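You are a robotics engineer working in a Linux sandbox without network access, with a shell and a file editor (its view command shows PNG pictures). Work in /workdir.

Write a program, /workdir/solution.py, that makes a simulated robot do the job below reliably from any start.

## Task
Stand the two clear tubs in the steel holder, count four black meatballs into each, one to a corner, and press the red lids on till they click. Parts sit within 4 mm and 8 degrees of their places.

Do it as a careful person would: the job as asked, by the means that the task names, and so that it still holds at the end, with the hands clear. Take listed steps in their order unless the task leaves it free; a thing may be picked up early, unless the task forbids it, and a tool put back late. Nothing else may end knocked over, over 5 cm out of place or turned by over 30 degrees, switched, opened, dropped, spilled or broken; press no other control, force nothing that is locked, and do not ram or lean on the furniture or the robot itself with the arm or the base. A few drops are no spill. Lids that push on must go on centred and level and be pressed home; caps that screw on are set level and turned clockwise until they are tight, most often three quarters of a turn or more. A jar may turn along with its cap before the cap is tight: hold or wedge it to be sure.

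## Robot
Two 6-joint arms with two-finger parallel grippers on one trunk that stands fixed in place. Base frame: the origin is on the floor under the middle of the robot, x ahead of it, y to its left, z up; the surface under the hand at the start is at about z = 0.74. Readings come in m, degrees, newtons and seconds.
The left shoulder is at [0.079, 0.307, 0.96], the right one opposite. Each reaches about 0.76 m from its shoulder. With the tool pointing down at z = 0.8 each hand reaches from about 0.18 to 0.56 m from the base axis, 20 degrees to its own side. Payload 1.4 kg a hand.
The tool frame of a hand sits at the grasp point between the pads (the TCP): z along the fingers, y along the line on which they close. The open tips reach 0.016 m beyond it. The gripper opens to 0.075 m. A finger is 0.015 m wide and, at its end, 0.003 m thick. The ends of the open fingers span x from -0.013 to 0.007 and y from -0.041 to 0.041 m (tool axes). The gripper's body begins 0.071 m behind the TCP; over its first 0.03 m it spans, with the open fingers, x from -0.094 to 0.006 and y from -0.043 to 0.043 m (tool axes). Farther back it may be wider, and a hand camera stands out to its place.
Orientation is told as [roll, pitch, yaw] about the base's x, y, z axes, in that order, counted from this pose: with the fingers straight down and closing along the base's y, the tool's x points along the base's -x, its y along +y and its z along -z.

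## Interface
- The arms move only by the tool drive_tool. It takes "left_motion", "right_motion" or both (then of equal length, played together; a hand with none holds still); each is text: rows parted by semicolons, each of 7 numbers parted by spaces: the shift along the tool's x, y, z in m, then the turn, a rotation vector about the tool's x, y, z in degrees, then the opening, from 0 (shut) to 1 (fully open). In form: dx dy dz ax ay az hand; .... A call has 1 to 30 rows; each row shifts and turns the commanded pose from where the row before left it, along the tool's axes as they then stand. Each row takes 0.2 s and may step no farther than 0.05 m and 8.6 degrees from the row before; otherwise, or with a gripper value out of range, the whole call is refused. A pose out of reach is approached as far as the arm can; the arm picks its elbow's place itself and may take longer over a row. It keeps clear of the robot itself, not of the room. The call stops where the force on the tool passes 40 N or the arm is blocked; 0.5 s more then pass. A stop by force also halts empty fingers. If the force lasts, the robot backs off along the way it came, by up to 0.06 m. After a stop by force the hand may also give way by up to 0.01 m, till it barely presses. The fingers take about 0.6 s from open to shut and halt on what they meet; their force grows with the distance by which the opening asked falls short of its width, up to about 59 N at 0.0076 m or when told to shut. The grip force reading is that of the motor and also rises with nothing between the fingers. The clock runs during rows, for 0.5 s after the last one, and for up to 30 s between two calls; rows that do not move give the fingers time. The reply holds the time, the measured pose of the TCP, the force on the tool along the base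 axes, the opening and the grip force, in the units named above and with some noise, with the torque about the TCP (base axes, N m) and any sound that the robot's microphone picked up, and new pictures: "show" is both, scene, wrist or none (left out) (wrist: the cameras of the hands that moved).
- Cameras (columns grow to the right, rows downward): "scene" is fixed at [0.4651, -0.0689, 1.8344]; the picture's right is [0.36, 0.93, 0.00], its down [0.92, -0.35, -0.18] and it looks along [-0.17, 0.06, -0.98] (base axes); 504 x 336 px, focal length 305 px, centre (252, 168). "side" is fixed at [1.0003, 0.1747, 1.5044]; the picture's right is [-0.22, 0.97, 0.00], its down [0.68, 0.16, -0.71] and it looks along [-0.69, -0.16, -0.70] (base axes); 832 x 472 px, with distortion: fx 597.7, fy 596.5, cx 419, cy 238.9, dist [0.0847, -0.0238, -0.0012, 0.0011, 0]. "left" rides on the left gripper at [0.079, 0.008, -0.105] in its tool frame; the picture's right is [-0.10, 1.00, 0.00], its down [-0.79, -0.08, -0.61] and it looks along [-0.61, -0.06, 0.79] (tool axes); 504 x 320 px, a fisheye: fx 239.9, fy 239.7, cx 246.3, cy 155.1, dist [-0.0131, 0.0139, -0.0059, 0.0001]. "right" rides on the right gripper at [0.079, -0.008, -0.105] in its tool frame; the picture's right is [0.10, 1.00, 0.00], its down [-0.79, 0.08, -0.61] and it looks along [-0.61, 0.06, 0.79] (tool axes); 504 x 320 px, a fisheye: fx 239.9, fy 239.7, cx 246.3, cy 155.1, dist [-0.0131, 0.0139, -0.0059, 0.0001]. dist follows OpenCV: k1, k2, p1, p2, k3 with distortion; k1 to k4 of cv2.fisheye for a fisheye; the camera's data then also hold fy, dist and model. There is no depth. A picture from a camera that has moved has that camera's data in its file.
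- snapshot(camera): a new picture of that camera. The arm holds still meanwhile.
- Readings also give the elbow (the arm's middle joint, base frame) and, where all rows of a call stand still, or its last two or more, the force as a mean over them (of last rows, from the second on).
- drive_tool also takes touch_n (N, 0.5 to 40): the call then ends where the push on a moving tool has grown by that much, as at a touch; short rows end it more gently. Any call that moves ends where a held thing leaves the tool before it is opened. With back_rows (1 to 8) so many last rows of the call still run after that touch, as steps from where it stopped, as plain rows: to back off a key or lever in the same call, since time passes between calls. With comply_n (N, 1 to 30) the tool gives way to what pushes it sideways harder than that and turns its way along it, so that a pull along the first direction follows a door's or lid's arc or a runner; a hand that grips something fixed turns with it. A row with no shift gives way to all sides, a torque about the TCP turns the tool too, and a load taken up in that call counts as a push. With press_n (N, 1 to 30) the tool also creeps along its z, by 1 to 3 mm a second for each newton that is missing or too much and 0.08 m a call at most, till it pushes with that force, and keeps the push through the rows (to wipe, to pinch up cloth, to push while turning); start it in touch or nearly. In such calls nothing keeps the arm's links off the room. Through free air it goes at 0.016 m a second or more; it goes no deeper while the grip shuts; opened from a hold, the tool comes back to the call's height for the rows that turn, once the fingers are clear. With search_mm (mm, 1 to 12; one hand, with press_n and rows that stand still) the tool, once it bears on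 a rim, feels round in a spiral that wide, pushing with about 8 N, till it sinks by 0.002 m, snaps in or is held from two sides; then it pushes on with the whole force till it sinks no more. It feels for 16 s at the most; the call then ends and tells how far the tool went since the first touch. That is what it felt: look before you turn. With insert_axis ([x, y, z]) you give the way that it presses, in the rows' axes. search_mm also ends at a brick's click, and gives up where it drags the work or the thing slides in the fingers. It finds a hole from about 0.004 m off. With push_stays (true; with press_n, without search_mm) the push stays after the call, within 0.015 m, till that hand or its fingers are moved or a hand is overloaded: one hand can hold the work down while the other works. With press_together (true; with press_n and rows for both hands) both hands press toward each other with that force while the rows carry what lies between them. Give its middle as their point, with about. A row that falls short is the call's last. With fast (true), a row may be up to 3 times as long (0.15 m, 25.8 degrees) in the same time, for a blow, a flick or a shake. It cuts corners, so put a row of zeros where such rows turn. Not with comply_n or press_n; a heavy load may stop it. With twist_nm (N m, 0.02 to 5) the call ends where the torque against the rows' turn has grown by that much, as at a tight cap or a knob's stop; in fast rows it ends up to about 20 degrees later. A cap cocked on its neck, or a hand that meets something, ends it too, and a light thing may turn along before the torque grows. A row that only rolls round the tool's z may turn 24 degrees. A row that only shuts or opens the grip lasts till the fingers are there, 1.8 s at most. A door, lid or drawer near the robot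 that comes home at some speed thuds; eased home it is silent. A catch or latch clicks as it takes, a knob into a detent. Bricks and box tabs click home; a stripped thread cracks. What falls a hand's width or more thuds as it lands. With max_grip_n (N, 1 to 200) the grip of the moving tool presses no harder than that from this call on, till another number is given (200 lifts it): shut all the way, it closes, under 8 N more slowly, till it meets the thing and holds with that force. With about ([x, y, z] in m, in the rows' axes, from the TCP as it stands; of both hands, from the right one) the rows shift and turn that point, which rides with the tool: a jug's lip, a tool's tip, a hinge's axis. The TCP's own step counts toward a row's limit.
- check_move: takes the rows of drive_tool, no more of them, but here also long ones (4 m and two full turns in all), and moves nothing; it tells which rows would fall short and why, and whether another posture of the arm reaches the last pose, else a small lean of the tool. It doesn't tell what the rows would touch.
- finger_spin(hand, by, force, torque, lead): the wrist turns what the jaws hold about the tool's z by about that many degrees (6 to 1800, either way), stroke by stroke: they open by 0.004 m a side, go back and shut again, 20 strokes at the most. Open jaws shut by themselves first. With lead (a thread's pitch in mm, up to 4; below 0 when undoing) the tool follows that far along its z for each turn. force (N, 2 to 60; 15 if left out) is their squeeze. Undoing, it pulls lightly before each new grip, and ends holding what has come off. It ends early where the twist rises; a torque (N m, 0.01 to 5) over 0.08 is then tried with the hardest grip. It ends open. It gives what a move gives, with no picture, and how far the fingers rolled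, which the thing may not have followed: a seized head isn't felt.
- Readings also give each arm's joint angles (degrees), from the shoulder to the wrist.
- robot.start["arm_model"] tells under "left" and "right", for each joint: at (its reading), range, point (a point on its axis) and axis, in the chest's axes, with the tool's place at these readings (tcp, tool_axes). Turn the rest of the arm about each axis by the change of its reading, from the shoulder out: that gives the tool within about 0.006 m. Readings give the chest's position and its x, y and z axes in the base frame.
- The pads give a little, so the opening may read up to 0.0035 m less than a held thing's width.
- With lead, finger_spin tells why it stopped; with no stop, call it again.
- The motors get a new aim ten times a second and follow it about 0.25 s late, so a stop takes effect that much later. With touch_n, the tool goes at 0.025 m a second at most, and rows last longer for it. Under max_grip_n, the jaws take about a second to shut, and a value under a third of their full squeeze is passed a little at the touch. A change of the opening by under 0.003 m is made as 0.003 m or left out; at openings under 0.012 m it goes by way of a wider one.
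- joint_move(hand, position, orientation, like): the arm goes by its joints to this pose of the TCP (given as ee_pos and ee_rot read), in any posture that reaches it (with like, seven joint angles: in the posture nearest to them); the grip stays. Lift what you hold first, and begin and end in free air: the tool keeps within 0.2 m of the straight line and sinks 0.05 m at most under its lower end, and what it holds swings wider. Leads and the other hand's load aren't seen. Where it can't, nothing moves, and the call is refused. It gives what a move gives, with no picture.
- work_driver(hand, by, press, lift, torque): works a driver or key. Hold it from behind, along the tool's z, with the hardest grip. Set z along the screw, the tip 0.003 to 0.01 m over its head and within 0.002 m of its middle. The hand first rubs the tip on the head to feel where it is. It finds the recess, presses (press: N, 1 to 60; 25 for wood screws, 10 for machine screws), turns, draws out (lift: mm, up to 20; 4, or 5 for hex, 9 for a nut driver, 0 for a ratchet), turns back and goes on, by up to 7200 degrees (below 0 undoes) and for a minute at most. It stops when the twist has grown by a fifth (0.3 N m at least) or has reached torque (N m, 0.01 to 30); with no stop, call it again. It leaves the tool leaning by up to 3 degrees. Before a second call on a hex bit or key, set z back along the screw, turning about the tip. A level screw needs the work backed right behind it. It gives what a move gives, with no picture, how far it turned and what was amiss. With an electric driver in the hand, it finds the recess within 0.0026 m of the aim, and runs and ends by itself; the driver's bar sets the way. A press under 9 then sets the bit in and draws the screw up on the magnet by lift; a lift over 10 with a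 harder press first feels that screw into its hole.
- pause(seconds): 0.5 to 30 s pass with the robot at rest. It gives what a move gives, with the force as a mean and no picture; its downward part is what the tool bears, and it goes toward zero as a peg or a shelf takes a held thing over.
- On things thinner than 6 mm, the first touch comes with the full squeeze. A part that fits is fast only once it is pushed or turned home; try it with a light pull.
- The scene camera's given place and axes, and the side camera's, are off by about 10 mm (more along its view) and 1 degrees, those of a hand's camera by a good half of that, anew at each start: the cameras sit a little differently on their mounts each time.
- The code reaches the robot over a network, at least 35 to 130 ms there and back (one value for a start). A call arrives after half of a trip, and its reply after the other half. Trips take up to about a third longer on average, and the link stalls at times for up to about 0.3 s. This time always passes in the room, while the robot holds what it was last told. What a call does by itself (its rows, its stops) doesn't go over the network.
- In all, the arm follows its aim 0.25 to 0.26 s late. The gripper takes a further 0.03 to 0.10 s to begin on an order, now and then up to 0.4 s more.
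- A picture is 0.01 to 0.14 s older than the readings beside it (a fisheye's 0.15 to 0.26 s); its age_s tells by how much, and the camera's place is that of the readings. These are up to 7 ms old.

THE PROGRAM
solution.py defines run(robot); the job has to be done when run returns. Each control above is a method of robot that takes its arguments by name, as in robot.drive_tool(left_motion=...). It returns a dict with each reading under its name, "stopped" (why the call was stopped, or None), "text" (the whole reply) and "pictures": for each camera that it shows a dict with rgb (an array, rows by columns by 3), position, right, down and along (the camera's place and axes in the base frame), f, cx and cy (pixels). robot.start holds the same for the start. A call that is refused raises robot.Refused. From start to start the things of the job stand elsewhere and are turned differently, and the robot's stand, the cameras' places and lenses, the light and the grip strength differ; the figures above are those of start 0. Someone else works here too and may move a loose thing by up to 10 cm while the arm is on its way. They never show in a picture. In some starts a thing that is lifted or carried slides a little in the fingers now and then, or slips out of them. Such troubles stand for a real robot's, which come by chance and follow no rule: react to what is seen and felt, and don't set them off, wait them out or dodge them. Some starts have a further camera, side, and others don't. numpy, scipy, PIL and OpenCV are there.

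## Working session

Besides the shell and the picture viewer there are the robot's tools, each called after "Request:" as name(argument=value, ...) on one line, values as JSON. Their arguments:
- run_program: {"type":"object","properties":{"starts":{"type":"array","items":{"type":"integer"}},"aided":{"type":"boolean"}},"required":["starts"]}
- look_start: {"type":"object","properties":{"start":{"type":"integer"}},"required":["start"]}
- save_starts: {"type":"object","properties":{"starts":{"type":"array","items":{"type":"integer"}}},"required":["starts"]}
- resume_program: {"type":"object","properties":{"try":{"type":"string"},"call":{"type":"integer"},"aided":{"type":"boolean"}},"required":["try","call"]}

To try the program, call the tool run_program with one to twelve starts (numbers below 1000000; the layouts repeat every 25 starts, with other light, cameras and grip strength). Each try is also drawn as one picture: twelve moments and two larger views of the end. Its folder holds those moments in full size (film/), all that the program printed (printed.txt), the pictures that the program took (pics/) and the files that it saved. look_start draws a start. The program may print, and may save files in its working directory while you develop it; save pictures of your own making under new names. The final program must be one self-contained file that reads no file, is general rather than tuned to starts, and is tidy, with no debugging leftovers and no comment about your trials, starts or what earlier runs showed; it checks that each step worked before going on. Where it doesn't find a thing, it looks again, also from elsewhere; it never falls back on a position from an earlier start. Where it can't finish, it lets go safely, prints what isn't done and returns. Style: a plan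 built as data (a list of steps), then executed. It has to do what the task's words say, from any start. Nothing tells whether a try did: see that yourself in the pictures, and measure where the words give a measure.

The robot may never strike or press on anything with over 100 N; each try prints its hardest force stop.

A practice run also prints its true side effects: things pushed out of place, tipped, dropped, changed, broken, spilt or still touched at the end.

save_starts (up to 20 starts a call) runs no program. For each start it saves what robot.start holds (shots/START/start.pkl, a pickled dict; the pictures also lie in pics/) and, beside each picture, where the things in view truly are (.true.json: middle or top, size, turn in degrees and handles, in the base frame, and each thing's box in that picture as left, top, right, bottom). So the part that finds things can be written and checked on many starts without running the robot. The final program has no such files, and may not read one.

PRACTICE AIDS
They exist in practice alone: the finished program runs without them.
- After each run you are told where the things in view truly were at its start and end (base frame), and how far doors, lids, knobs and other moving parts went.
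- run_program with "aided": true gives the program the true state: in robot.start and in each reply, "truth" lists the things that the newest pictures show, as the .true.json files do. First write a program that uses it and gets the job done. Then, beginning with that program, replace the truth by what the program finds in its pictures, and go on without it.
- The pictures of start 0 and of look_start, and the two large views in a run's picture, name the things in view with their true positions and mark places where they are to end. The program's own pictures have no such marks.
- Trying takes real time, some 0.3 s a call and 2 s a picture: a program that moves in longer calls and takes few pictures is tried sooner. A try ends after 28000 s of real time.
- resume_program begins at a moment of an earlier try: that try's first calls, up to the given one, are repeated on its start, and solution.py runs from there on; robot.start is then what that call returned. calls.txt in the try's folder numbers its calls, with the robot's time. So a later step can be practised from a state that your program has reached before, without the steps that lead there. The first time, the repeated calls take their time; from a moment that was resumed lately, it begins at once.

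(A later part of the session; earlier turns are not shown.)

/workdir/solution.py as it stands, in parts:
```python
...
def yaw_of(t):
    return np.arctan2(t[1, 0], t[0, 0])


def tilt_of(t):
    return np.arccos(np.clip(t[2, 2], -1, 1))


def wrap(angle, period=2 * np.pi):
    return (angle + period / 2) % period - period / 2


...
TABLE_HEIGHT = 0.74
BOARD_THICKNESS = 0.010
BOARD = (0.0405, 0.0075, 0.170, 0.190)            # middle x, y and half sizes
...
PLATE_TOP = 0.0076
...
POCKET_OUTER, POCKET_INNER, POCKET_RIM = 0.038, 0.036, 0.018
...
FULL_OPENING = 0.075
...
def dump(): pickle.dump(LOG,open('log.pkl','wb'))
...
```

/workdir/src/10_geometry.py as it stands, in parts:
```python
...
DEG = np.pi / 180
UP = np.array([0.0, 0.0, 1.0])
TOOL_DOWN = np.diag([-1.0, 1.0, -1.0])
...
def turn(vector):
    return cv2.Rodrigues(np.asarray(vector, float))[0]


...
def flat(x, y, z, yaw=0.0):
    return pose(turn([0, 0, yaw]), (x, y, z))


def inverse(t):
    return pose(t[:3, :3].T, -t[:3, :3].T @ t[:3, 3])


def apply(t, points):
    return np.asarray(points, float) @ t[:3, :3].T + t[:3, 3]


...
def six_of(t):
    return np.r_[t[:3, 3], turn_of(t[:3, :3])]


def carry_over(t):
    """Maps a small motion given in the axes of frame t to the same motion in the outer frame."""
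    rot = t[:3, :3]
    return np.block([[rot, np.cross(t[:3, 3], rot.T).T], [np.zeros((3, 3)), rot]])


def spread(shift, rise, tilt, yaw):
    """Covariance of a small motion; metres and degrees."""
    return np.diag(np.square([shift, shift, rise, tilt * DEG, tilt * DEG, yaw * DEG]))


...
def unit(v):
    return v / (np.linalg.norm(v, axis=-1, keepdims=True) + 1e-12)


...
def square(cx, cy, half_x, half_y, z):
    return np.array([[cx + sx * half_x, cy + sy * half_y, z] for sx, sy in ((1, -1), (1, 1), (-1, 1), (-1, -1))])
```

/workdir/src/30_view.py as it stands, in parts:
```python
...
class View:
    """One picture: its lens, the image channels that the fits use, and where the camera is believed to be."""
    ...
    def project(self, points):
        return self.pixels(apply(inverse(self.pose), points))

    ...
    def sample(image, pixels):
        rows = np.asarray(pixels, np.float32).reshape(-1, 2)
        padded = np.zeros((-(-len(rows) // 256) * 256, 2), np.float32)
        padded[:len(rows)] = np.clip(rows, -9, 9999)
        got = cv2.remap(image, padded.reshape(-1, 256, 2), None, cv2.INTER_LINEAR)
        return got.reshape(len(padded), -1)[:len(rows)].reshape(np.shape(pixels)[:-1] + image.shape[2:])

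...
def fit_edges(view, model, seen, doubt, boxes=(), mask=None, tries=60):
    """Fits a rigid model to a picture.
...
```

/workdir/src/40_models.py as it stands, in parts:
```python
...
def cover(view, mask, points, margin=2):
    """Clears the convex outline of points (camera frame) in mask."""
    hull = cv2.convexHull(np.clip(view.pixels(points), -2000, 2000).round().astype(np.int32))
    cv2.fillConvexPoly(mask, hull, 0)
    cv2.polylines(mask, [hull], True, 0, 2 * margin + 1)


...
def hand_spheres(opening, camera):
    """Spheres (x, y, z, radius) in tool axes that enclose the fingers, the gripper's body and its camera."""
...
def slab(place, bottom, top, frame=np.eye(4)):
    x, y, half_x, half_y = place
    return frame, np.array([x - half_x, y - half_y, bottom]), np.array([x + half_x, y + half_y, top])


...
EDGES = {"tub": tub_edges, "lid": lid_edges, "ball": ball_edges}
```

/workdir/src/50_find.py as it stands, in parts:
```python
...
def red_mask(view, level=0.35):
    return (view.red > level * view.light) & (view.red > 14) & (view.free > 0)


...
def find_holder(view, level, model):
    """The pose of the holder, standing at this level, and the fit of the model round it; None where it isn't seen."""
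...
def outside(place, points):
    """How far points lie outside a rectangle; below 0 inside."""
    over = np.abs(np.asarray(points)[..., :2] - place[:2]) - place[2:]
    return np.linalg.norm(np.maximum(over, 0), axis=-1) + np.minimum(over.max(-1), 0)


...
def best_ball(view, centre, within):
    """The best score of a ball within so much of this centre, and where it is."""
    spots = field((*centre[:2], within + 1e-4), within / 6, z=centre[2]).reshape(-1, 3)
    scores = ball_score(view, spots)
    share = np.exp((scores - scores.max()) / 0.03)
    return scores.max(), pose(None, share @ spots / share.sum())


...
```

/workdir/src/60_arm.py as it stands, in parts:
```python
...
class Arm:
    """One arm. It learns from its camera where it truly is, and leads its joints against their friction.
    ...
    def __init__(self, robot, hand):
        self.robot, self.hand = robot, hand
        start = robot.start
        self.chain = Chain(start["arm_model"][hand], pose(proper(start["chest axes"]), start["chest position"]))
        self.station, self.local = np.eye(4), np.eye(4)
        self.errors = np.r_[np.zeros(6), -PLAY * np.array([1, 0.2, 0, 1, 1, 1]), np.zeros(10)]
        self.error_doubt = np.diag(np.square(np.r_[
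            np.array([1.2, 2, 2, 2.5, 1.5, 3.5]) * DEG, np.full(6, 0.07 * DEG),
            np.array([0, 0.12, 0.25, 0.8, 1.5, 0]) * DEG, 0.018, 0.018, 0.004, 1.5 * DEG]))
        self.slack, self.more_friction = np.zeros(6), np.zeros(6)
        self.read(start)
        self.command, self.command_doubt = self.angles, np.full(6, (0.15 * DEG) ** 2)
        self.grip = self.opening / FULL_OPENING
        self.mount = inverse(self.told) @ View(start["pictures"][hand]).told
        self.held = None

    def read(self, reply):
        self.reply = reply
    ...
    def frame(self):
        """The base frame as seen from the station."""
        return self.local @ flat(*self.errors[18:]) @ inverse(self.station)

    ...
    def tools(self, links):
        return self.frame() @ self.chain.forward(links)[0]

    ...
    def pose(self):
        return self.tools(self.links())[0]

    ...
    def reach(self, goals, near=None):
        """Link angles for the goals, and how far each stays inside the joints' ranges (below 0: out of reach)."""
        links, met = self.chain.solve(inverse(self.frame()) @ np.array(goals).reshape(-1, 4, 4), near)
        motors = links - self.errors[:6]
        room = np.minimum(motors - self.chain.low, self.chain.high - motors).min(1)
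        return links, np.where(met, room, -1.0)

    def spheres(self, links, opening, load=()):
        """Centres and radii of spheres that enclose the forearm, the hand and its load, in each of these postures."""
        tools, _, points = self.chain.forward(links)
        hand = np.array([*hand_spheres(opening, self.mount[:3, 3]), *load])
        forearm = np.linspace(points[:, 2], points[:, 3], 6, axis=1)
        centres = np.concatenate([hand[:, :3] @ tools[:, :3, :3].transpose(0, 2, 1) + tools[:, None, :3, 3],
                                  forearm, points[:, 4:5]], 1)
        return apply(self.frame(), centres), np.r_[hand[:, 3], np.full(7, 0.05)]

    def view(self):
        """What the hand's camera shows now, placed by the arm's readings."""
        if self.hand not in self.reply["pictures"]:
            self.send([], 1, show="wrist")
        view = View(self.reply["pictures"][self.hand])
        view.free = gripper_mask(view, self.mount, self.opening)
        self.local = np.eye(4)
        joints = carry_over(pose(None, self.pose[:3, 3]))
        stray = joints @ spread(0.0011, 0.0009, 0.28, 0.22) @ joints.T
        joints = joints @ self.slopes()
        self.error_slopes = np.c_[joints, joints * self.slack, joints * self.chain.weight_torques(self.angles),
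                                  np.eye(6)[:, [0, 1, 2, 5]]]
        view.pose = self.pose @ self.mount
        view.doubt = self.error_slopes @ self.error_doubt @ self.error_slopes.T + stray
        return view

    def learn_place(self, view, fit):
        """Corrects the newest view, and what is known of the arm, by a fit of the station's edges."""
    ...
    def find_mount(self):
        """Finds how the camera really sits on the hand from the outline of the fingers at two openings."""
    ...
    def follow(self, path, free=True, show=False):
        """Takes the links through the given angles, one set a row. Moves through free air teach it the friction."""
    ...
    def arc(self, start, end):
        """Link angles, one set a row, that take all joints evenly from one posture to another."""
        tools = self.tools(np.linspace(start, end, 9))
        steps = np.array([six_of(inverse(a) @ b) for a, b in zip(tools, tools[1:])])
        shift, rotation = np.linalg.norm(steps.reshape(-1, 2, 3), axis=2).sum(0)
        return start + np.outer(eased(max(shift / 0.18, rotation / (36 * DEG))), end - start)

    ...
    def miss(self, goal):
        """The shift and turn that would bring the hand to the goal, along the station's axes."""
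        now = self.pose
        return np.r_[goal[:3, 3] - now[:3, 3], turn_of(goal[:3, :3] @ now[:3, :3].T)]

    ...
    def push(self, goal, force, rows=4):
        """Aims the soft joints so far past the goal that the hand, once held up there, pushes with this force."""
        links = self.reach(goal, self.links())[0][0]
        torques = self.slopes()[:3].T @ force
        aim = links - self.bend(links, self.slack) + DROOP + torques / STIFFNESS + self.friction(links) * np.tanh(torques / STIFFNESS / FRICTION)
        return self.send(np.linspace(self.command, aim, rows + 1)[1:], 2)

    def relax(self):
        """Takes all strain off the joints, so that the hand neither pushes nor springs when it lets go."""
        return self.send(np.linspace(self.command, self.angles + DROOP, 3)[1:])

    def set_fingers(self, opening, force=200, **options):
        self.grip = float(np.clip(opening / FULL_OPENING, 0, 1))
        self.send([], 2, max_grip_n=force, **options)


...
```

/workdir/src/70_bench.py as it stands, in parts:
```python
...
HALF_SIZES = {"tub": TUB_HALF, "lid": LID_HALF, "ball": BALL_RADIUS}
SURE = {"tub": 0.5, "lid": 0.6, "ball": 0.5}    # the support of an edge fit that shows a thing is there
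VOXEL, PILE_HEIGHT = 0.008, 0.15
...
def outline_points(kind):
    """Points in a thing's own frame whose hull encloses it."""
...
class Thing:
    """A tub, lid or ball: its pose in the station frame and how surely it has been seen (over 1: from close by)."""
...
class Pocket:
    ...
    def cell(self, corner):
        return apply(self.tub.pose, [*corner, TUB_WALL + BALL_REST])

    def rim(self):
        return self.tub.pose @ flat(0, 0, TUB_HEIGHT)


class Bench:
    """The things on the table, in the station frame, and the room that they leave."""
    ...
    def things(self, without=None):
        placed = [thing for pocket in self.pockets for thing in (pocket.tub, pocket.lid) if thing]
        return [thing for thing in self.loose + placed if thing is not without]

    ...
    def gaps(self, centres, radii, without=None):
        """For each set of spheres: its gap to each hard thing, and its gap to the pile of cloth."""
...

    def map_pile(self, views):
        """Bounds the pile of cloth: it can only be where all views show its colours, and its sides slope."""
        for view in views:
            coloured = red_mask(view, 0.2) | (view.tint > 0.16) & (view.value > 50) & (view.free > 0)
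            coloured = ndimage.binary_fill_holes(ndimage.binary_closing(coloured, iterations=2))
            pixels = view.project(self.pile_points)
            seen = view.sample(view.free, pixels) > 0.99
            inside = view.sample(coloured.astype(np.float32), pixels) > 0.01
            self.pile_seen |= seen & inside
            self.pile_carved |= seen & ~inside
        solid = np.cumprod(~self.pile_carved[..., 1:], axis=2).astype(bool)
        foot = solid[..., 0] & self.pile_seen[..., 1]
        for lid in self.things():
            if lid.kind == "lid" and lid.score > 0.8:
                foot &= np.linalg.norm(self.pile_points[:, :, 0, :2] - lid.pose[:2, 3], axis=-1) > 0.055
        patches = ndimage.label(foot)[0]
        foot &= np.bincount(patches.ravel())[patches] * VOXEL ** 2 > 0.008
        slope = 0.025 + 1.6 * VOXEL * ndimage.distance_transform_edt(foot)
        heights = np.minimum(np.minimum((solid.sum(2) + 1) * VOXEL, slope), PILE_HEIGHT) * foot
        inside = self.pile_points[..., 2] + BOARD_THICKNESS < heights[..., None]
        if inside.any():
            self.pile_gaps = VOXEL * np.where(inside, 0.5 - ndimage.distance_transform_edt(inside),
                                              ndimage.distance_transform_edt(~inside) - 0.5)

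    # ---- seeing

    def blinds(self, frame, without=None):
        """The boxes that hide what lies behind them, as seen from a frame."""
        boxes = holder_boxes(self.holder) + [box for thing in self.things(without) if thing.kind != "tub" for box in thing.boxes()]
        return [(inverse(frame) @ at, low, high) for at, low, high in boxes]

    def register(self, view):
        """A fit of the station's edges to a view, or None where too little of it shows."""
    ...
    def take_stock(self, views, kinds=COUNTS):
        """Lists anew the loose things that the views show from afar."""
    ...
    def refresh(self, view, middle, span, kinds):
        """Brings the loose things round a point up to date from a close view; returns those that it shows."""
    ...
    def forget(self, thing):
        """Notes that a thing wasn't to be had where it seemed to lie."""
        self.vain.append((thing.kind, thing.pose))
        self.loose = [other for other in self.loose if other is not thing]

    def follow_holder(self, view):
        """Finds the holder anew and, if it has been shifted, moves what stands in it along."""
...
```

View /tmp/a.png

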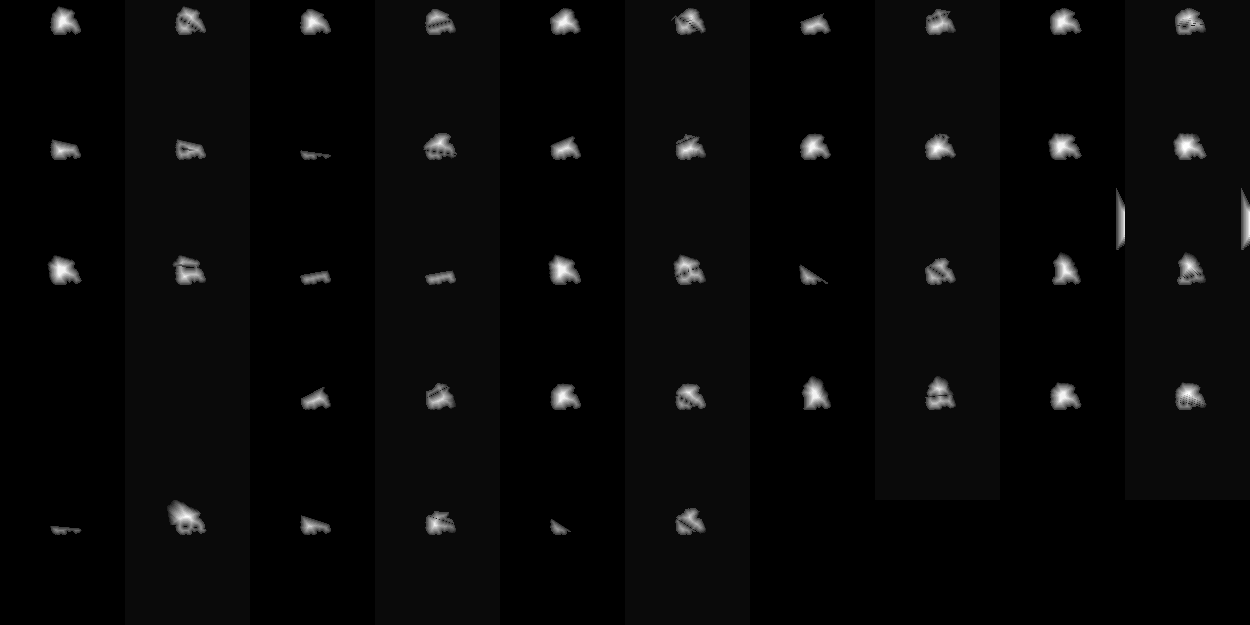

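```bash
cd /workdir; python - <<'E'
s=open('src/70_bench.py').read()
a=s.index('    def map_pile'); b=s.index('    # ---- seeing')
s=s[:a]+'''    def map_pile(self, views):
        """Bounds the pile of cloth: it can only be where no view shows anything else, and its sides slope."""
        for view in views:
            coloured = red_mask(view, 0.2) | (view.tint > 0.16) & (view.value > 50)
            coloured = ndimage.binary_fill_holes(cv2.morphologyEx(coloured.astype(np.uint8), cv2.MORPH_CLOSE, np.ones((7, 7))))
            pixels = view.project(self.pile_points)
            seen = view.sample(view.free, pixels) > 0.99
            inside = view.sample(coloured.astype(np.float32), pixels) > 0.01
            self.pile_seen |= seen & inside
            self.pile_carved |= seen & ~inside
        solid = np.cumprod(~self.pile_carved[..., 1:], axis=2).astype(bool)
        foot = solid[..., 0] & self.pile_seen[..., 1] & (outside(BOARD, self.pile_points[:, :, 0]) > -0.02)
        for lid in self.things():
            if lid.kind == "lid" and lid.score > 0.8:
                foot &= np.linalg.norm(self.pile_points[:, :, 0, :2] - lid.pose[:2, 3], axis=-1) > 0.055
        patches = ndimage.label(foot)[0]
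        foot &= np.bincount(patches.ravel())[patches] * VOXEL ** 2 > 0.002
        foot = ndimage.binary_dilation(foot, iterations=20, mask=solid[..., 0] & ~self.pile_seen[..., 1])
        slope = 0.025 + 1.6 * VOXEL * ndimage.distance_transform_edt(foot)
        heights = np.minimum(np.minimum((solid.sum(2) + 1) * VOXEL, slope), PILE_HEIGHT) * foot
        inside = self.pile_points[..., 2] + BOARD_THICKNESS < heights[..., None]
        if inside.any():
            self.pile_gaps = VOXEL * np.where(inside, 0.5 - ndimage.distance_transform_edt(inside),
                                              ndimage.distance_transform_edt(~inside) - 0.5)

'''+s[b:]
open('src/70_bench.py','w').write(s)
s=open('src/60_arm.py').read()
s=s.replace('''        self.held = None

''','''        self.held, self.hold, self.ready = None, None, False

''')
s=s.replace('''if self.hand not in self.reply["pictures"]:''','''if self.hand not in self.reply.get("pictures", ()):''')
s=s.replace('''    def spheres(self, links, opening, load=()):
        """Centres and radii of spheres that enclose the forearm, the hand and its load, in each of these postures."""''','''    def spheres(self, links, opening, load=()):
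        """Centres and radii of spheres that enclose the hand, its load and the forearm, in each of these postures."""''')
open('src/60_arm.py','w').write(s)
E
cat > src/80_moves.py <<'E'
# ---------------------------------------------------------------- choosing grasps and ways

# How a kind is taken: the height of the grip on it, the openings to come with, the squeeze, the width that it then
# has, in how many turns it can be taken, and how far the hand must rise till the fingertips are clear of it.
Handling = namedtuple("Handling", "height openings force width turns clear")
HANDLING = {"tub": Handling(0.0215, (FULL_OPENING,), 12, 0.0655, 4, 0.024),
            "lid": Handling(0.019, (0.042,), 30, 0.021, 12, 0.018),
            "ball": Handling(0.0, (0.043, 0.037), 5, 0.0275, 24, 0.026)}
Grasp = namedtuple("Grasp", "cost arm thing hold opening")

GRIP_POINT = np.array([-0.001, 0, 0.0095])      # the spot between the pads that bears a thing, in tool axes
VIEW_POINT = np.array([0.024, 0, 0.07])         # a spot that the hand's camera sees well, in front of the fingers
PITCHES = np.radians([-20, -10, 0, 10, 20, 28, 35, 41, 46, 50])
HOVER = 0.055
PARKED = np.radians([-45, 5, 90, 85, 90, 0])


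def hand_poses(point, tool_point, turns=24):
    """Tool poses, in many turns and leans, that bring a point of the tool to this point."""
    rots = [turn([0, 0, 2 * np.pi * k / turns]) @ turn([0, -pitch, 0]) @ TOOL_DOWN for k in range(turns) for pitch in PITCHES]
    return np.array([pose(rot, point - rot @ tool_point) for rot in rots])


def raised(poses, height, way=UP):
    return pose(None, height * way) @ poses


def quarters(where):
    return np.array([where @ flat(0, 0, 0, k * np.pi / 2) for k in range(4)])


def load_spheres(arm):
    """Spheres (x, y, z, radius) in tool axes that enclose what the hand holds."""
    if not arm.held:
        return []
    if arm.held.kind == "ball":
        return [(*arm.hold[:3, 3], BALL_RADIUS)]
    ticks = np.linspace(-1, 1, 4) * (HALF_SIZES[arm.held.kind] - 0.005)
    return [(*apply(arm.hold, [x, y, 0.008]), 0.008) for x in ticks for y in ticks]


def pose_costs(bench, arm, goals, opening, without=None, wanted=0.008, load=()):
    """How awkward each tool pose is: joints near their ends, a leaning hand, things close by. Also the link angles."""
    links, room = arm.reach(goals)
    costs, fine = np.full(len(goals), np.inf), room > 0.5 * DEG
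    if fine.any():
        hard, soft = bench.gaps(*arm.spheres(links[fine], opening, load), without)
        crowded = (np.maximum(wanted - hard, 0) / wanted * 2) ** 2 + np.maximum(wanted / 4 - hard, 0) / 0.0002
        lean = np.arccos(np.clip(-goals[fine, 2, 2], -1, 1))
        costs[fine] = (crowded.sum(1) + (np.maximum(wanted + 0.004 - soft, 0) / 0.008) ** 2
                       + (np.maximum(12 * DEG - room[fine], 0) / (4 * DEG)) ** 2 + (lean / (25 * DEG)) ** 2)
    return costs, links


def way_costs(start, ends):
    return np.abs(ends - start) @ np.array([0.3, 0.3, 0.3, 0.3, 1.0, 0.5])


def grasps(bench, arm, thing, target):
    """The best way for the arm to take the thing at each opening, so that it can also set it on the target."""
    handling = HANDLING[thing.kind]
    holds = hand_poses(handling.height * UP, GRIP_POINT, handling.turns)
    above = arm.reach(raised(thing.pose @ holds, HOVER))[1] > 0
    for opening in handling.openings:
        costs, links = pose_costs(bench, arm, thing.pose @ holds, opening, thing)
        costs = np.where(above, costs + way_costs(arm.links(), links), np.inf) + (opening < handling.openings[0])
        fine = np.isfinite(costs)
        if thing.kind != "ball" and fine.any():
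            ends, there = zip(*(pose_costs(bench, arm, end @ holds[fine], opening, thing) for end in quarters(target)))
            costs[fine] += np.min(np.array(ends) + way_costs(links[fine], np.array(there)), axis=0)
        yield Grasp(costs.min() + 8 * max(0.85 - thing.score, 0), arm, thing, holds[costs.argmin()], opening)


def drop_poses(arm, cell, rim, opening, centre):
    """Tool poses that hold a ball's centre over the cell with the fingertips just above the rim."""
    goals = hand_poses(cell, centre)
    spheres = np.array(hand_spheres(opening, arm.mount[:3, 3]))
    tips = spheres[spheres[:, 2] > 0]
    goals[:, 2, 3] = rim + 0.003 - (goals[:, 2, :3] @ tips[:, :3].T - tips[:, 3]).min(1)
    return goals


def route(bench, arm, end):
    """The postures, from the present one to the end, between which even arcs keep the arm and its load clear."""
    start, load = arm.links(), load_spheres(arm)
    ends = arm.tools([start, end])

    def gap(postures):
        hard, soft = bench.gaps(*arm.spheres(postures, arm.opening, load), arm.held)
        return np.minimum(hard.min(1), soft + 0.004)

    routes, at_ends = [[start, end]], gap([start, end])
    for lift in (0.005, 0.025, 0.05, 0.09, 0.14):
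        top = ends[:, 2, 3].max() + lift
        tops = [arm.reach(raised(at, top - at[2, 3]), near)[0][0] for at, near in zip(ends, (start, end))]
        routes += [[start, tops[0], end], [start, tops[1], end], [start, *tops, end]]
    best = None
    for postures in routes:
        samples = np.concatenate([np.linspace(a, b, 3 + int(np.abs(b - a).max() / (2.5 * DEG))) for a, b in zip(postures, postures[1:])])
        gone = np.linalg.norm(arm.tools(samples)[:, None, :3, 3] - ends[:, :3, 3], axis=-1)
        wanted = np.minimum((at_ends - 0.003 + 0.25 * gone).min(1), 0.018 if arm.ready else 0.04)
        lack = (wanted - gap(samples)).max()
        if lack <= 0:
            return postures
        best = min(best or (lack, postures), (lack, postures), key=lambda pair: pair[0])
    return best[1]


E
cat > src/90_job.py <<'E'
# ---------------------------------------------------------------- doing the job

def tolerance(shift, rise, tilt, yaw):
    return np.sqrt(np.diag(spread(shift, rise, tilt, yaw)))


LOOSELY, CLOSELY, FINELY = tolerance(0.002, 0.002, 3, 3), tolerance(0.0012, 0.003, 2, 2), tolerance(0.0007, 0.002, 1.0, 0.9)
PRESS_FORCES = (12, 22, 32)


class Setback(Exception):
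    """Something did not go as planned; the step is taken up afresh."""


class Worker:
    """Does the steps of the plan with one arm at a time, the other one parked."""

    def __init__(self, robot):
        self.robot = robot
        self.arms = [Arm(robot, "right"), Arm(robot, "left")]
        self.active, self.bench, self.cameras, self.searches = None, None, {}, 0

    # ---- looking

    def fixed_views(self):
        """New pictures of the fixed cameras, with the robot blanked out, in the station frame once that is known."""
        views = []
        for name in ("scene", "side"):
            if name not in self.robot.start["pictures"]:
                continue
            view = View(self.robot.snapshot(camera=name)["pictures"][name])
            view.free = view.free.copy()
            cover(view, view.free, apply(inverse(view.told), list(itertools.product(*zip(*slab(*SHELF)[1:])))), 4)
            for arm in self.arms:
                centres, radii = arm.spheres(arm.links(), arm.opening)
                for centre, radius in zip(apply(inverse(view.told) @ arm.station, centres[0]), radii):
                    cover(view, view.free, centre + square(0, 0, radius + 0.01, radius + 0.01, 0))
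            if name not in self.cameras:
                view.doubt = mount_doubt(view)
                found = self.find_station(view)
                if not found:
                    continue
                self.cameras[name] = inverse(found.pose)
            view.pose, view.doubt = self.cameras[name], spread(0.002, 0.001, 0.2, 0.2)
            views.append(view)
        return views

    def find_station(self, view):
        """The fit of the station to a view in the base frame. The first one founds the station frame."""
        found = find_holder(view, TABLE_HEIGHT + BOARD_THICKNESS, station_edges)
        if found and not self.bench:
            self.bench = Bench(found[0])
            for arm in self.arms:
                arm.station = found[0]
        return found and found[1]

    def look(self, arm):
        """A view of the hand's camera. It tells how the hand holds its load, and where the hand is."""
        view = arm.view()
        if arm.held:
            self.see_load(arm, view)
        fit = self.bench.register(view)
        if fit:
            arm.learn_place(view, fit)
        view.placed = bool(fit)
        return view

    def see_load(self, arm, view):
        kind, seen = arm.held.kind, inverse(arm.mount) @ arm.hold
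        to_thing = carry_over(pose(arm.hold[:3, :3].T, HANDLING[kind].height * UP))
        play = np.diag(np.square([0.003, 0.0007, 0.003, 1.0 * DEG, 4 * DEG, (4 if kind == "lid" else 1.0) * DEG]))
        doubt = to_thing @ play @ to_thing.T if kind != "ball" else spread(0.002, 0.002, 0.01, 0.01)
        fit = fit_edges(view, EDGES[kind], seen, doubt, tries=30)
        if fit.count >= 3 and fit.support > SURE[kind] - 0.05:
            arm.hold = arm.mount @ fit.pose
        if kind != "tub":
            cover(view, view.free, apply(inverse(arm.mount) @ arm.hold, outline_points(kind)))

    def peer(self, arm, point, farther=0.0, avoid=()):
        """Moves the hand to where its camera sees the point well, in another turn than the poses to avoid, and looks."""
        goals = hand_poses(point, VIEW_POINT + farther * unit(VIEW_POINT - arm.mount[:3, 3]))
        wanted = 0.02 if arm.ready else 0.05
        costs, links = pose_costs(self.bench, arm, goals, arm.opening, arm.held, wanted, load_spheres(arm))
        costs += way_costs(arm.links(), links)
        for other in avoid:
            costs += 6 * np.maximum(goals[:, :3, 1] @ other[:3, 1] - 0.6, 0) / 0.4
        if not costs.min() < 60:
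            raise Setback("no place to look from")
        self.travel(arm, links[costs.argmin()])
        return self.look(arm)

    def survey(self, thorough=False):
        """Takes stock from the fixed cameras and, if thorough, from a hand's camera all round the board."""
        views = []
        if thorough:
            self.searches += 1
            for x, y in square(*BOARD[:2], 0.11, 0.13, 0)[:, :2]:
                arm = self.arms[int(apply(self.bench.station, [x, y, 0])[1] > 0.03)]
                self.take_turn(arm)
                views.append(self.peer(arm, np.array([x, y, 0]), 0.06 + 0.03 * (self.searches % 3)))
        self.take_turn(None)
        fixed = self.fixed_views()
        for view in fixed[:1]:
            self.bench.follow_holder(view)
        self.bench.take_stock(fixed + [view for view in views if view.placed])

    # ---- moving

    def check(self, arm, stopped):
        """Raises a setback if the load has left the hand or the move was cut short."""
        if arm.held and arm.opening < HANDLING[arm.held.kind].width - 0.006:
            lost, arm.held = arm.held, None
            self.bench.loose.append(Thing(lost.kind, flat(*(arm.pose @ arm.hold)[:2, 3], 0), 0.5))
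            raise Setback(f"the {lost.kind} slipped out")
        if stopped:
            raise Setback(f"the {arm.hand} arm stopped: {stopped}")

    def travel(self, arm, end, show=True):
        postures = route(self.bench, arm, end) if self.bench else [arm.links(), end]
        self.check(arm, arm.follow(np.concatenate([arm.arc(a, b) for a, b in zip(postures, postures[1:])]), show=show))

    def travel_to(self, arm, goal):
        self.travel(arm, arm.reach(goal)[0][0])

    def glide(self, arm, goal, speed=0.08, **options):
        self.check(arm, arm.glide(goal, speed, **options))

    def trim(self, arm, goal, within, tries=7):
        there = arm.trim(goal, within, tries)
        self.check(arm, arm.reply["stopped"])
        return there

    def park(self, arm):
        self.travel(arm, np.r_[PARKED[:5], np.clip(arm.links()[5], -1, 1)], show=False)

    def take_turn(self, arm):
        """Parks the arm at work and, unless arm is None, gets that one ready."""
        if self.active and self.active is not arm:
            self.park(self.active)
        self.active = arm
        if arm and not arm.ready:
            self.calibrate(arm)

    def calibrate(self, arm):
        """Learns how the camera sits on the hand and where the hand truly is, from three sides of the holder."""
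        views, poses, mounted = [], [], False
        for farther in (0.13, 0.10, 0.07, 0.13, 0.16, 0.10, 0.13):
            view = self.peer(arm, self.bench.holder[:3, 3] + 0.02 * np.array([0, -1, 0]), farther, poses[-2:])
            if not mounted:
                mounted = arm.find_mount()
                view = self.look(arm)
            poses.append(arm.pose)
            views += [view] * view.placed
            if len(views) == 3:
                arm.ready = True
                self.bench.map_pile(views)
                return
        raise Setback(f"the {arm.hand} camera does not find the holder")

    # ---- taking things

    def best_grasp(self, things, arms, target):
        options = []
        for arm in arms:
            extra = 2.0 * (arm is not self.active) + 1.5 * (not arm.ready)
            if things and things[0].kind == "ball":
                drops = drop_poses(arm, target[:3, 3], target[2, 3] + 0.02, 0.036, GRIP_POINT)
                extra += pose_costs(self.bench, arm, drops, 0.036)[0].min()
            options += [g._replace(cost=g.cost + extra) for thing in things for g in grasps(self.bench, arm, thing, target)]
        return min((g for g in options if g.cost < 80), key=lambda g: g.cost, default=None)

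    def choose(self, kind, target):
        """The best grasp of any loose thing of the kind, with its arm ready; searches if none is known."""
        for search in (None, False, True):
            if search is not None:
                self.survey(search)
            while True:
                grasp = self.best_grasp([thing for thing in self.bench.loose if thing.kind == kind], self.arms, target)
                if not grasp:
                    break
                was_ready = grasp.arm.ready
                self.take_turn(grasp.arm)
                if was_ready:
                    return grasp
        raise Setback(f"no {kind} is found within reach")

    def sight(self, arm, thing, span):
        """Looks at the thing and at what lies round it."""
        kinds = {other.kind for other in self.bench.loose} if span > 0.05 else {thing.kind}
        if thing not in self.bench.refresh(self.look(arm), thing.pose[:3, 3], span, kinds):
            self.bench.forget(thing)
            raise Setback(f"the {thing.kind} is not where it was seen")

    def fetch(self, kind, target):
        """Has a thing of the kind in hand, gripped so that it can be set on the target; returns the arm."""
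        for arm in self.arms:
            if arm.held:
                self.take_turn(arm)
                return arm
        grasp, handling = self.choose(kind, target), HANDLING[kind]
        arm, thing = grasp.arm, grasp.thing

        def goal(height=0.0):
            return raised(thing.pose @ grasp.hold, height, thing.pose[:3, 2])

        for _ in range(4):
            if abs(arm.opening - grasp.opening) > 0.003:
                arm.set_fingers(grasp.opening)
            self.travel_to(arm, goal(HOVER))
            self.sight(arm, thing, 0.12)
            grasp = self.best_grasp([thing], [arm], target)
            if not grasp:
                thing.score -= 0.3
                raise Setback(f"the {kind} is out of reach")
            if np.abs(arm.miss(goal(HOVER)) / tolerance(0.015, 0.02, 12, 16)).max() < 1:
                break
        if abs(arm.opening - grasp.opening) > 0.003:
            arm.set_fingers(grasp.opening)
        self.glide(arm, goal(handling.clear), show=True)
        self.sight(arm, thing, 0.03)
        self.trim(arm, goal(handling.clear), CLOSELY)
        self.glide(arm, goal(), 0.05)
        if arm.miss(goal())[2] < -0.007:
            self.glide(arm, goal(handling.clear))
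            raise Setback(f"the fingers came down on the {kind}")
        self.trim(arm, goal(), LOOSELY, 3)
        arm.set_fingers(0, handling.force)
        if abs(arm.opening - handling.width) > 0.005:
            arm.set_fingers(grasp.opening)
            self.glide(arm, goal(HOVER))
            self.bench.vain.append((kind, thing.pose))
            raise Setback(f"the fingers missed the {kind}")
        self.bench.loose.remove(thing)
        arm.held, arm.hold = thing, inverse(arm.pose) @ thing.pose
        arm.hold[1, 3] -= apply(arm.hold, handling.height * UP)[1]
        self.glide(arm, goal(0.035))
        return arm

    # ---- setting things down

    def line_up(self, arm, target, clear):
        """Brings the load level and square over the target, this far above it; returns the goal at any height."""
        ends = quarters(target)
        costs, links = pose_costs(self.bench, arm, ends @ inverse(arm.hold), HANDLING[arm.held.kind].openings[0])
        end = ends[(costs + way_costs(arm.links(), links)).argmin()]

        def goal(height=0.0):
            return raised(end @ inverse(arm.hold), height)

        self.travel_to(arm, goal(clear + 0.02))
        if not self.look(arm).placed:
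            self.survey()
            raise Setback("the holder is not where it was seen")
        self.glide(arm, goal(clear), show=True)
        for _ in range(4):
            self.look(arm)
            near = np.abs(arm.miss(goal(clear)) / FINELY).max() < 2.5
            if self.trim(arm, goal(clear), FINELY) and near:
                break
        return goal

    def let_go(self, arm, opening, rise=0.03):
        thing, arm.held = arm.held, None
        thing.pose = arm.pose @ arm.hold
        arm.set_fingers(opening)
        self.glide(arm, raised(arm.pose, rise), 0.06)
        return thing

    def seat(self, pocket):
        arm = self.fetch("tub", self.bench.seat(pocket))
        clear = POCKET_RIM - PLATE_TOP + 0.003
        goal = self.line_up(arm, self.bench.seat(pocket), clear)
        self.glide(arm, goal(0.001), 0.03, show=True)
        self.look(arm)
        low = apply(arm.pose @ arm.hold, square(0, 0, TUB_HALF, TUB_HALF, 0))[:, 2]
        if low.max() > POCKET_RIM - 0.003:
            self.glide(arm, goal(clear + 0.01))
            raise Setback("the tub caught on the holder")
        self.let_go(arm, FULL_OPENING)
        self.inspect(arm, pocket)
        if not pocket.tub:
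            self.survey()
            raise Setback("the tub does not stand in the holder")

    def inspect(self, arm, pocket):
        """Looks into a pocket: whether a tub stands there, and how, and which of its corners hold a ball."""
        seat, poses = self.bench.seat(pocket), []
        for _ in range(3):
            view = self.peer(arm, apply(seat, [0, 0, 0.015]), 0, poses)
            poses.append(arm.pose)
            if not view.placed:
                continue
            fit = self.bench.fit(view, "tub", seat, spread(0.0015, 0.003, 3, 2))
            off = six_of(inverse(seat) @ fit.pose)
            if fit.support > SURE["tub"] - 0.05 and np.abs(off / tolerance(0.004, 0.004, 5, 6)).max() < 1 and not pocket.tub:
                pocket.tub = Thing("tub", seat, 2.0)
            if pocket.tub:
                self.follow_tub(view, pocket)
                scores = [best_ball(view, pocket.cell(corner), 0.004)[0] for corner in CORNERS]
                pocket.filled = {corner for corner, score in zip(CORNERS, scores) if score > 0.3 or corner in pocket.filled}
                return

    def follow_tub(self, view, pocket):
        """Averages what a view shows of a seated tub into its pose."""
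        seat = self.bench.seat(pocket)
        fit = self.bench.fit(view, "tub", pocket.tub.pose, spread(0.001, 0.0003, 0.2, 1.0))
        if view.placed and fit.support > SURE["tub"] - 0.1:
            off = (six_of(inverse(seat) @ fit.pose) + six_of(inverse(seat) @ pocket.tub.pose)) / 2
            pocket.tub.pose = seat @ flat(*off[:2], 0, off[5])

    def fill(self, pocket, corner):
        arm = self.fetch("ball", pose(None, pocket.cell(corner)))
        opening = arm.opening + 0.008

        def goals():
            return drop_poses(arm, pocket.cell(corner), pocket.rim()[2, 3], opening, arm.hold[:3, 3])

        costs, links = pose_costs(self.bench, arm, goals(), opening)
        best = (costs + way_costs(arm.links(), links)).argmin()
        self.travel_to(arm, raised(goals()[best], 0.02))
        if not self.look(arm).placed:
            self.survey()
            raise Setback("the holder is not where it was seen")
        self.glide(arm, goals()[best], 0.06)
        self.trim(arm, goals()[best], tolerance(0.0015, 0.002, 4, 4))
        self.let_go(arm, opening, 0.015)
        self.inspect(arm, pocket)

    def close(self, pocket):
        arm = self.fetch("lid", pocket.rim())
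        goal = self.line_up(arm, pocket.rim(), 0.005)
        self.glide(arm, goal(), 0.03, free=False)
        clicked = False
        for force in PRESS_FORCES:
            self.check(arm, arm.push(goal(), -force * UP))
            clicked = "click" in arm.reply["text"]
            if clicked:
                break
        arm.relax()
        if not clicked:
            self.glide(arm, goal(0.02))
            raise Setback("the lid did not click")
        pocket.lid = self.let_go(arm, 0.042)

    # ---- the plan

    def begin(self):
        for arm in self.arms:
            self.park(arm)
        views = self.fixed_views()
        self.bench.take_stock(views)

    def is_done(self, step):
        pocket = self.bench.pockets[step.pocket]
        return {"seat": pocket.tub, "fill": step.corner in pocket.filled, "close": pocket.lid}[step.action]

    def do(self, step):
        pocket = self.bench.pockets[step.pocket]
        for _ in range(ATTEMPTS):
            if self.is_done(step):
                break
            try:
                getattr(self, step.action)(pocket, *[step.corner] * (step.action == "fill"))
            except Setback as setback:
                print(f"{step.action} {step.pocket}: {setback}")
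        return bool(self.is_done(step))


Step = namedtuple("Step", "action pocket corner", defaults=(None,))
PLAN = ([Step("seat", pocket) for pocket in (0, 1)]
        + [Step("fill", pocket, corner) for pocket in (0, 1) for corner in CORNERS]
        + [Step("close", pocket) for pocket in (0, 1)])
ATTEMPTS = 7


def run(robot):
    worker = Worker(robot)
    worker.begin()
    for step in PLAN:
        if not worker.do(step):
            print("not done:", step)
            break
    worker.take_turn(None)
E
cat runs/005_start16/calls.txt | head -5; cat runs/005_start16/printed.txt | tail; ls runs/005_start16; tail -30 runs/005_start16/notes.txt | cut -c1-220
```

```text
1 3.1 s drive_tool
2 4.9 s drive_tool
3 6.2 s drive_tool
4 7.0 s drive_tool
5 8.3 s drive_tool
calls.txt
film
film.png
log.pkl
notes.txt
pics
printed.txt
solution.py
[188] look True [-0.3  0.3  0.3 -0.3  0.   0.1]
[189] grip 0.0208 28.4
[190] look True [ 0.2  0.2  0.   0.  -0.  -0.1]
[191] lid [([161.9, -81.3, 12.0], 0.0, 0), ([163.3, 46.0, 13.0], 0.0, 0)]
[192] settle 1 None [ 2.1 -6.7  2.   1.5 -0.1  0.2] F [ 0.7  0.6 -2.6]
[193] look True [ 0.6 -0.9  1.2 -0.5 -0.1  0.1]
[194] lid [([161.9, -81.3, 12.0], 0.0, 0), ([151.3, 39.6, 79.0], 0.0, 2)]
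[195] swing [25.7] [-3.2 -0.2  1.9 -0.4 -0.5  0.5]
[196] look False [ 0.1  0.9 -0.7  0.4 -0.  -0.2]
[200] settle 4 None [-2.  -1.  -1.8  0.3 -0.3  0. ] F [-3.2  0.9 -0.8]
[201] look False [-0.   0.   0.1  0.   0.  -0. ]
[202] settle 1 None [-0.1  0.1 -0.1 -0.1 -0.   0. ] F [ 0.7 -1.  -1.2]
[203] lid [([161.9, -81.3, 12.0], 0.0, 0), ([31.8, -30.4, 59.0], -6.0, 2)]
[204] settle 1 None [ 1.7  0.1  5.3  0.3  0.4 -0. ] F [-1.   0.8  3.4]
[205] look False [ 0.   0.1 -0.1 -0.2  0.  -0.1]
[206] lid [([161.9, -81.3, 12.0], 0.0, 0), ([29.0, -30.4, 56.0], -6.0, 2)]
[207] portion [([-98.3, -113.8, 17.0], 272.0, 0), ([44.5, -23.3, 25.0], -8.0, 0)]
[208] press 8 [ 38.8 -32.   69.3] [-2.4  0.   7.9]
[209] lid [([161.9, -81.3, 12.0], 0.0, 0), ([29.0, -30.4, 55.0], -6.0, 1)]
[210] press 15 [ 38.6 -32.3  68.6] [-2.1 -0.2 14.5]
[211] lid [([161.9, -81.3, 12.0], 0.0, 0), ([29.0, -30.4, 54.0], -6.0, 1)]
[212] press 25 [ 38.5 -32.   67.5] [-2.  -0.7 22.2]
[213] lid [([161.9, -81.3, 12.0], 0.0, 0), ([29.0, -30.4, 54.0], -5.0, 0)]
[214] [ 37.9 -39.1  67.7]
[217] settle 3 None [ 0.8 -0.7  0.2 -0.   0.3 -0. ] F [-4.9  0.1 -0.4]
[218] look False [ 0.1  0.1 -0.   0.  -0.  -0. ]
[219] lid [([161.9, -81.3, 12.0], 0.0, 0), ([28.3, -28.3, 53.0], -6.0, 10)]
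[220] portion [([-98.3, -113.8, 17.0], 272.0, 0), ([43.8, -22.6, 25.0], -8.0, 0)]
[221]    in tub [[-17.0, -4.2, -17.0, 44], [19.1, 21.9, -17.0, 0]]
[221] [0.4 1.7 1.  1.2 1.  0.6] [-0.1  0.3 -0.5 -0.1 -0.   0.1]
```

```bash
cd /workdir/dev; grep -n "portion\|in tub\|>>" ../runs/005_start16/notes.txt | cut -c1-200 | head -32; python - <<'E'
import pickle
L=pickle.load(open('../runs/005_start16/log.pkl','rb')); last=None
for i,(n,k,r) in enumerate(L):
    h=[t for t in r.get('truth') or [] if t['name']=='tub holder']
    if h and (last is None or abs(h[0]['centre'][0]-last[0])+abs(h[0]['centre'][1]-last[1])>.0015): last=h[0]['centre']; print(i,last,h[0]['yaw'])
print(L[208][2]['text']); print(L[208][2].keys())
E
```

```text
17:[25] portion [([-98.3, -113.8, 17.0], 272.0, 0), ([50.2, -118.1, 17.0], 0.0, 0)]
20:[28] portion [([-98.3, -113.8, 17.0], 272.0, 0), ([53.7, -120.2, 55.0], 0.0, 1)]
26:[39] portion [([-98.3, -113.8, 17.0], 272.0, 0), ([50.2, 9.2, 39.0], 0.0, 4)]
29:[43] portion [([-98.3, -113.8, 17.0], 272.0, 0), ([48.8, 9.2, 25.0], 0.0, 1)]
31:[46] portion [([-98.3, -113.8, 17.0], 272.0, 0), ([48.8, 9.2, 25.0], 0.0, 0)]
34:[49] portion [([-98.3, -113.8, 17.0], 272.0, 0), ([48.8, 9.2, 25.0], 0.0, 0)]
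48:[76]    in tub [[18.4, 15.6, 22.0, 1]]
50:[79]    in tub [[17.7, 16.3, -2.0, 1]]
65:[105]    in tub [[-17.7, -13.4, 23.0, 1], [17.7, 16.3, -2.0, 0]]
67:[108]    in tub [[-15.6, -24.0, 3.0, 43], [17.0, 8.5, 13.0, 19]]
82:[134]    in tub [[-15.6, -15.6, -1.0, 1], [18.4, 12.7, -2.0, 1]]
84:[137]    in tub [[-4.9, -17.7, 15.0, 35], [22.6, 12.7, 7.0, 20]]
99:[163]    in tub [[-18.4, -22.6, 0.0, 43], [17.0, 7.1, 5.0, 9]]
101:[166]    in tub [[12.7, -24.0, 2.0, 5]]
104:[169] portion [([-98.3, -113.8, 17.0], 272.0, 0), ([41.0, -32.5, 40.0], -6.0, 32)]
105:[170]    in tub [[9.2, -33.2, 20.0, 40]]
128:[207] portion [([-98.3, -113.8, 17.0], 272.0, 0), ([44.5, -23.3, 25.0], -8.0, 0)]
139:[220] portion [([-98.3, -113.8, 17.0], 272.0, 0), ([43.8, -22.6, 25.0], -8.0, 0)]
140:[221]    in tub [[-17.0, -4.2, -17.0, 44], [19.1, 21.9, -17.0, 0]]
0 [0.429, -0.047, 0.759] -135.0
159 [0.427, -0.047, 0.759] -136.0
164 [0.416, -0.026, 0.759] -144.0
clock: 293.9
left_ee_pos: [0.243, 0.4161, 1.0022]
left_ee_rot: [-0.9, 0.1, 19.4]
left_wrist_force: [-0.8, 0.5, 0.3]
left_mean force: [0.1, 0.19, -0.06]
left_wrist_torque: [0.0, 0.02, 0.01]
left_gripper_width: 0.075
left_grasp_force: 0.0
left_joint angles: [-30.8, -2.3, 0.0, 101.8, 80.7, 89.2, -11.3]
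left_elbow: [0.0682, 0.3049, 1.224]
right_ee_pos: [0.3841, -0.0535, 0.8176]
right_ee_rot: [1.3, 0.5, 43.2]
right_wrist_force: [1.7, 1.7, 7.9]
right_mean force: [1.33, 1.05, 6.16]
right_wrist_torque: [-0.08, 0.08, -0.03]
right_gripper_width: 0.0208
right_grasp_force: 28.2
right_joint angles: [37.4, 47.5, 0.0, 75.1, 58.1, 88.7, -5.8]
right_elbow: [0.23, -0.1699, 1.1378]
right joints allow a turn about the tool's z of: [130.0, -110.0]
chest position: [0.0, -0.0, 0.9601]
chest axes: [[1.0, 0.0, 0.0001], [0.0, 1.0, 0.0], [-0.0001, 0.0, 1.0]]
dict_keys(['stopped', 'text', 'clock', 'left_ee_pos', 'left_ee_rot', 'left_wrist_force', 'left_mean force', 'left_wrist_torque', 'left_gripper_width', 'left_grasp_force', 'left_joint angles', 'left_elbow', 'right_ee_pos', 'right_ee_rot', 'right_wrist_force', 'right_mean force', 'right_wrist_torque', 'right_gripper_width', 'right_grasp_force', 'right_joint angles', 'right_elbow', "right joints allow a turn about the tool's z of", 'chest position', 'chest axes', 'truth', 'pictures'])
```

```bash
cd /workdir; sed -i 's/goals\[:, 2, 3\] = rim + 0.003 -/goals[:, 2, 3] = rim + 0.005 -/' src/80_moves.py
cat > dev/xlog.py <<'E'


import pickle, traceback, time, builtins
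LOG=[]; LOOKS=[]; OUT=open('notes.txt','w')
U=np.array([1e3,1e3,1e3,57.3,57.3,57.3])
np.set_printoptions(precision=1,suppress=True,linewidth=250)
def note(*a): builtins.print('[%d]'%(len(LOG)-1),*a,file=OUT,flush=True)
def print(*a): note('PRINT',*a); builtins.print(*a)
NAMES={'tub':'portion','lid':'lid','ball':'ball'}
class Rec:
    def __init__(s,r): s._r=r; s.start=r.start; s.Refused=r.Refused; s.truth=[]; s.F=None; LOG.append(('start',{},r.start)); s.see(r.start)
    def see(s,r):
        if r.get('truth'):
            s.truth=r['truth']; h=[t for t in s.truth if 'holder' in t['name']]
            if h and s.F is None:
                k=np.round((np.array(h[0]['centre'][:2])-[.4293,-.0472])/.035355); s.F=flat(*(np.array([.4293,-.0472])+k*.035355),.75,-135*DEG)
    def local(s): return [(t['name'],apply(inverse(s.F),t['centre']),t.get('yaw',0)+135,t.get('tilt',0)) for t in s.truth] if s.F is not None else []
    def err(s,kind,where):
        c=apply(where,[0,0,{'tub':.0168,'lid':.0123,'ball':0}[kind]]); T=[t for t in s.local() if NAMES[kind] in t[0]]
        if not T: return ''
        t=min(T,key=lambda t:np.linalg.norm(t[1]-c))
        return 'err %s'%((c-t[1])*1e3)+('' if kind=='ball' else ' yaw %.1f tilt %.1f/%d'%(wrap(yaw_of(where)/DEG-t[2],90),tilt_of(where)/DEG,t[3]))
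    def __getattr__(s,n):
        def f(**k):
            r=getattr(s._r,n)(**k); LOG.append((n,k,r)); s.see(r)
            extra=[l for l in r.get('text','').split('\n') if l and not l.startswith(('left_','right_','clock','chest','left joints','right joints','taken'))]
            if extra or r.get('stopped'): note('   >>',r.get('stopped'),extra)
            return r
        return f
def after(cls,name,fn):
    old=getattr(cls,name)
    def new(self,*a,**k):
        n=len(LOG); out=old(self,*a,**k); fn(self,out,len(LOG)-n,*a,**k); return out
    setattr(cls,name,new)
def before(cls,name,fn):
    old=getattr(cls,name)
    def new(self,*a,**k): fn(self,*a,**k); return old(self,*a,**k)
    setattr(cls,name,new)
def mm(p): return (np.asarray(p)[:3,3]*1e3).round().astype(int).tolist()
R=None; LAST={}
def _look(w,view,n,arm):
    f=LAST.get('fit')
    note('look',arm.hand[0],'%.2f/%d'%(f.support,f.count) if f else 'UNPLACED','local',six_of(inverse(arm.pose)@inverse(arm.local)@arm.pose)*U,('held '+R.err(arm.held.kind,arm.pose@arm.hold)+' in %s'%(six_of(arm.hold)[:3]*1e3)) if arm.held else '')
    LOOKS.append(dict(call=len(LOG)-1,hand=arm.hand,pose=view.pose,doubt=view.doubt,placed=view.placed,mount=arm.mount,opening=arm.opening,held=arm.held and arm.held.kind,hold=arm.hold,truth=R.local(),holder=w.bench.holder,things=[(t.kind,t.pose,t.score) for t in w.bench.things()]))
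after(Worker,'look',_look)
after(Bench,'register',lambda b,out,n,view:LAST.update(fit=out))
after(Bench,'refresh',lambda b,out,n,view,middle,span,kinds:note('  shown',['%s %.2f %s'%(t.kind,t.score,R.err(t.kind,t.pose)) if np.linalg.norm(t.pose[:2,3]-middle[:2])<.03 else '%s%s'%(t.kind,mm(t.pose)[:2]) for t in out]))
after(Bench,'take_stock',lambda b,out,n,*a:note('stock',['%s%s%.2f'%(t.kind,mm(t.pose)[:2],t.score) for t in b.loose]))
after(Worker,'trim',lambda w,out,n,arm,goal,*a:note('  trim',n,out,arm.miss(goal)*U))
after(Worker,'glide',lambda w,out,n,arm,goal,*a,**k:note('  glide',arm.miss(goal)*U,'F',arm.force))
after(Worker,'travel',lambda w,out,n,arm,end,**k:note('  travel',n,mm(arm.pose),(end-arm.links())/DEG))
def _grasp(w,g,n,things,arms,target):
    if g:
        t=g.thing.pose@g.hold; note('grasp',g.arm.hand,g.thing.kind,mm(g.thing.pose),'cost %.1f open %d lean %d yaw %d'%(g.cost,g.opening*1e3,np.arccos(-t[2,2])/DEG,np.arctan2(t[1,1],t[0,1])/DEG))
    else: note('no grasp',len(things))
after(Worker,'best_grasp',_grasp)
after(Arm,'set_fingers',lambda a,out,n,opening,*x,**k:note('  fingers %.1f -> %.1f %.1fN'%(opening*1e3,a.opening*1e3,a.reply[a.hand+'_grasp_force'])))
after(Arm,'find_mount',lambda a,out,n:note('mount',out))
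after(Arm,'push',lambda a,out,n,goal,force,*x:note('  push',force,'miss',a.miss(goal)*U,'F',a.force))
after(Worker,'inspect',lambda w,out,n,arm,p:note('inspect',p.tub and R.err('tub',p.tub.pose),len(p.filled),p.tub and [((t[1]-p.tub.pose[:3,3])*1e3).round().astype(int).tolist() for t in R.local() if 'ball' in t[0] and np.linalg.norm(t[1][:2]-p.tub.pose[:2,3])<.045]))
before(Worker,'do',lambda w,step:note('=====',step.action,step.pocket,step.corner,'cpu %d'%time.process_time()))
_run=run
def run(robot):
    global R
    R=Rec(robot)
    try: _run(R)
    except Exception: note(traceback.format_exc()); raise
    finally: pickle.dump((LOG,LOOKS),open('log.pkl','wb'))
E
cat > dev/mk <<'E'
#!/bin/sh
cd /workdir; cat src/[0-9]*.py "$@" > solution.py; python -m pyflakes solution.py 2>/dev/null; python -c "import solution"
E
chmod +x dev/mk; dev/mk dev/xlog.py; df -h /workdir | tail -1
```

```text
/dev/vda        252G  1.9G   80G   3% /
```

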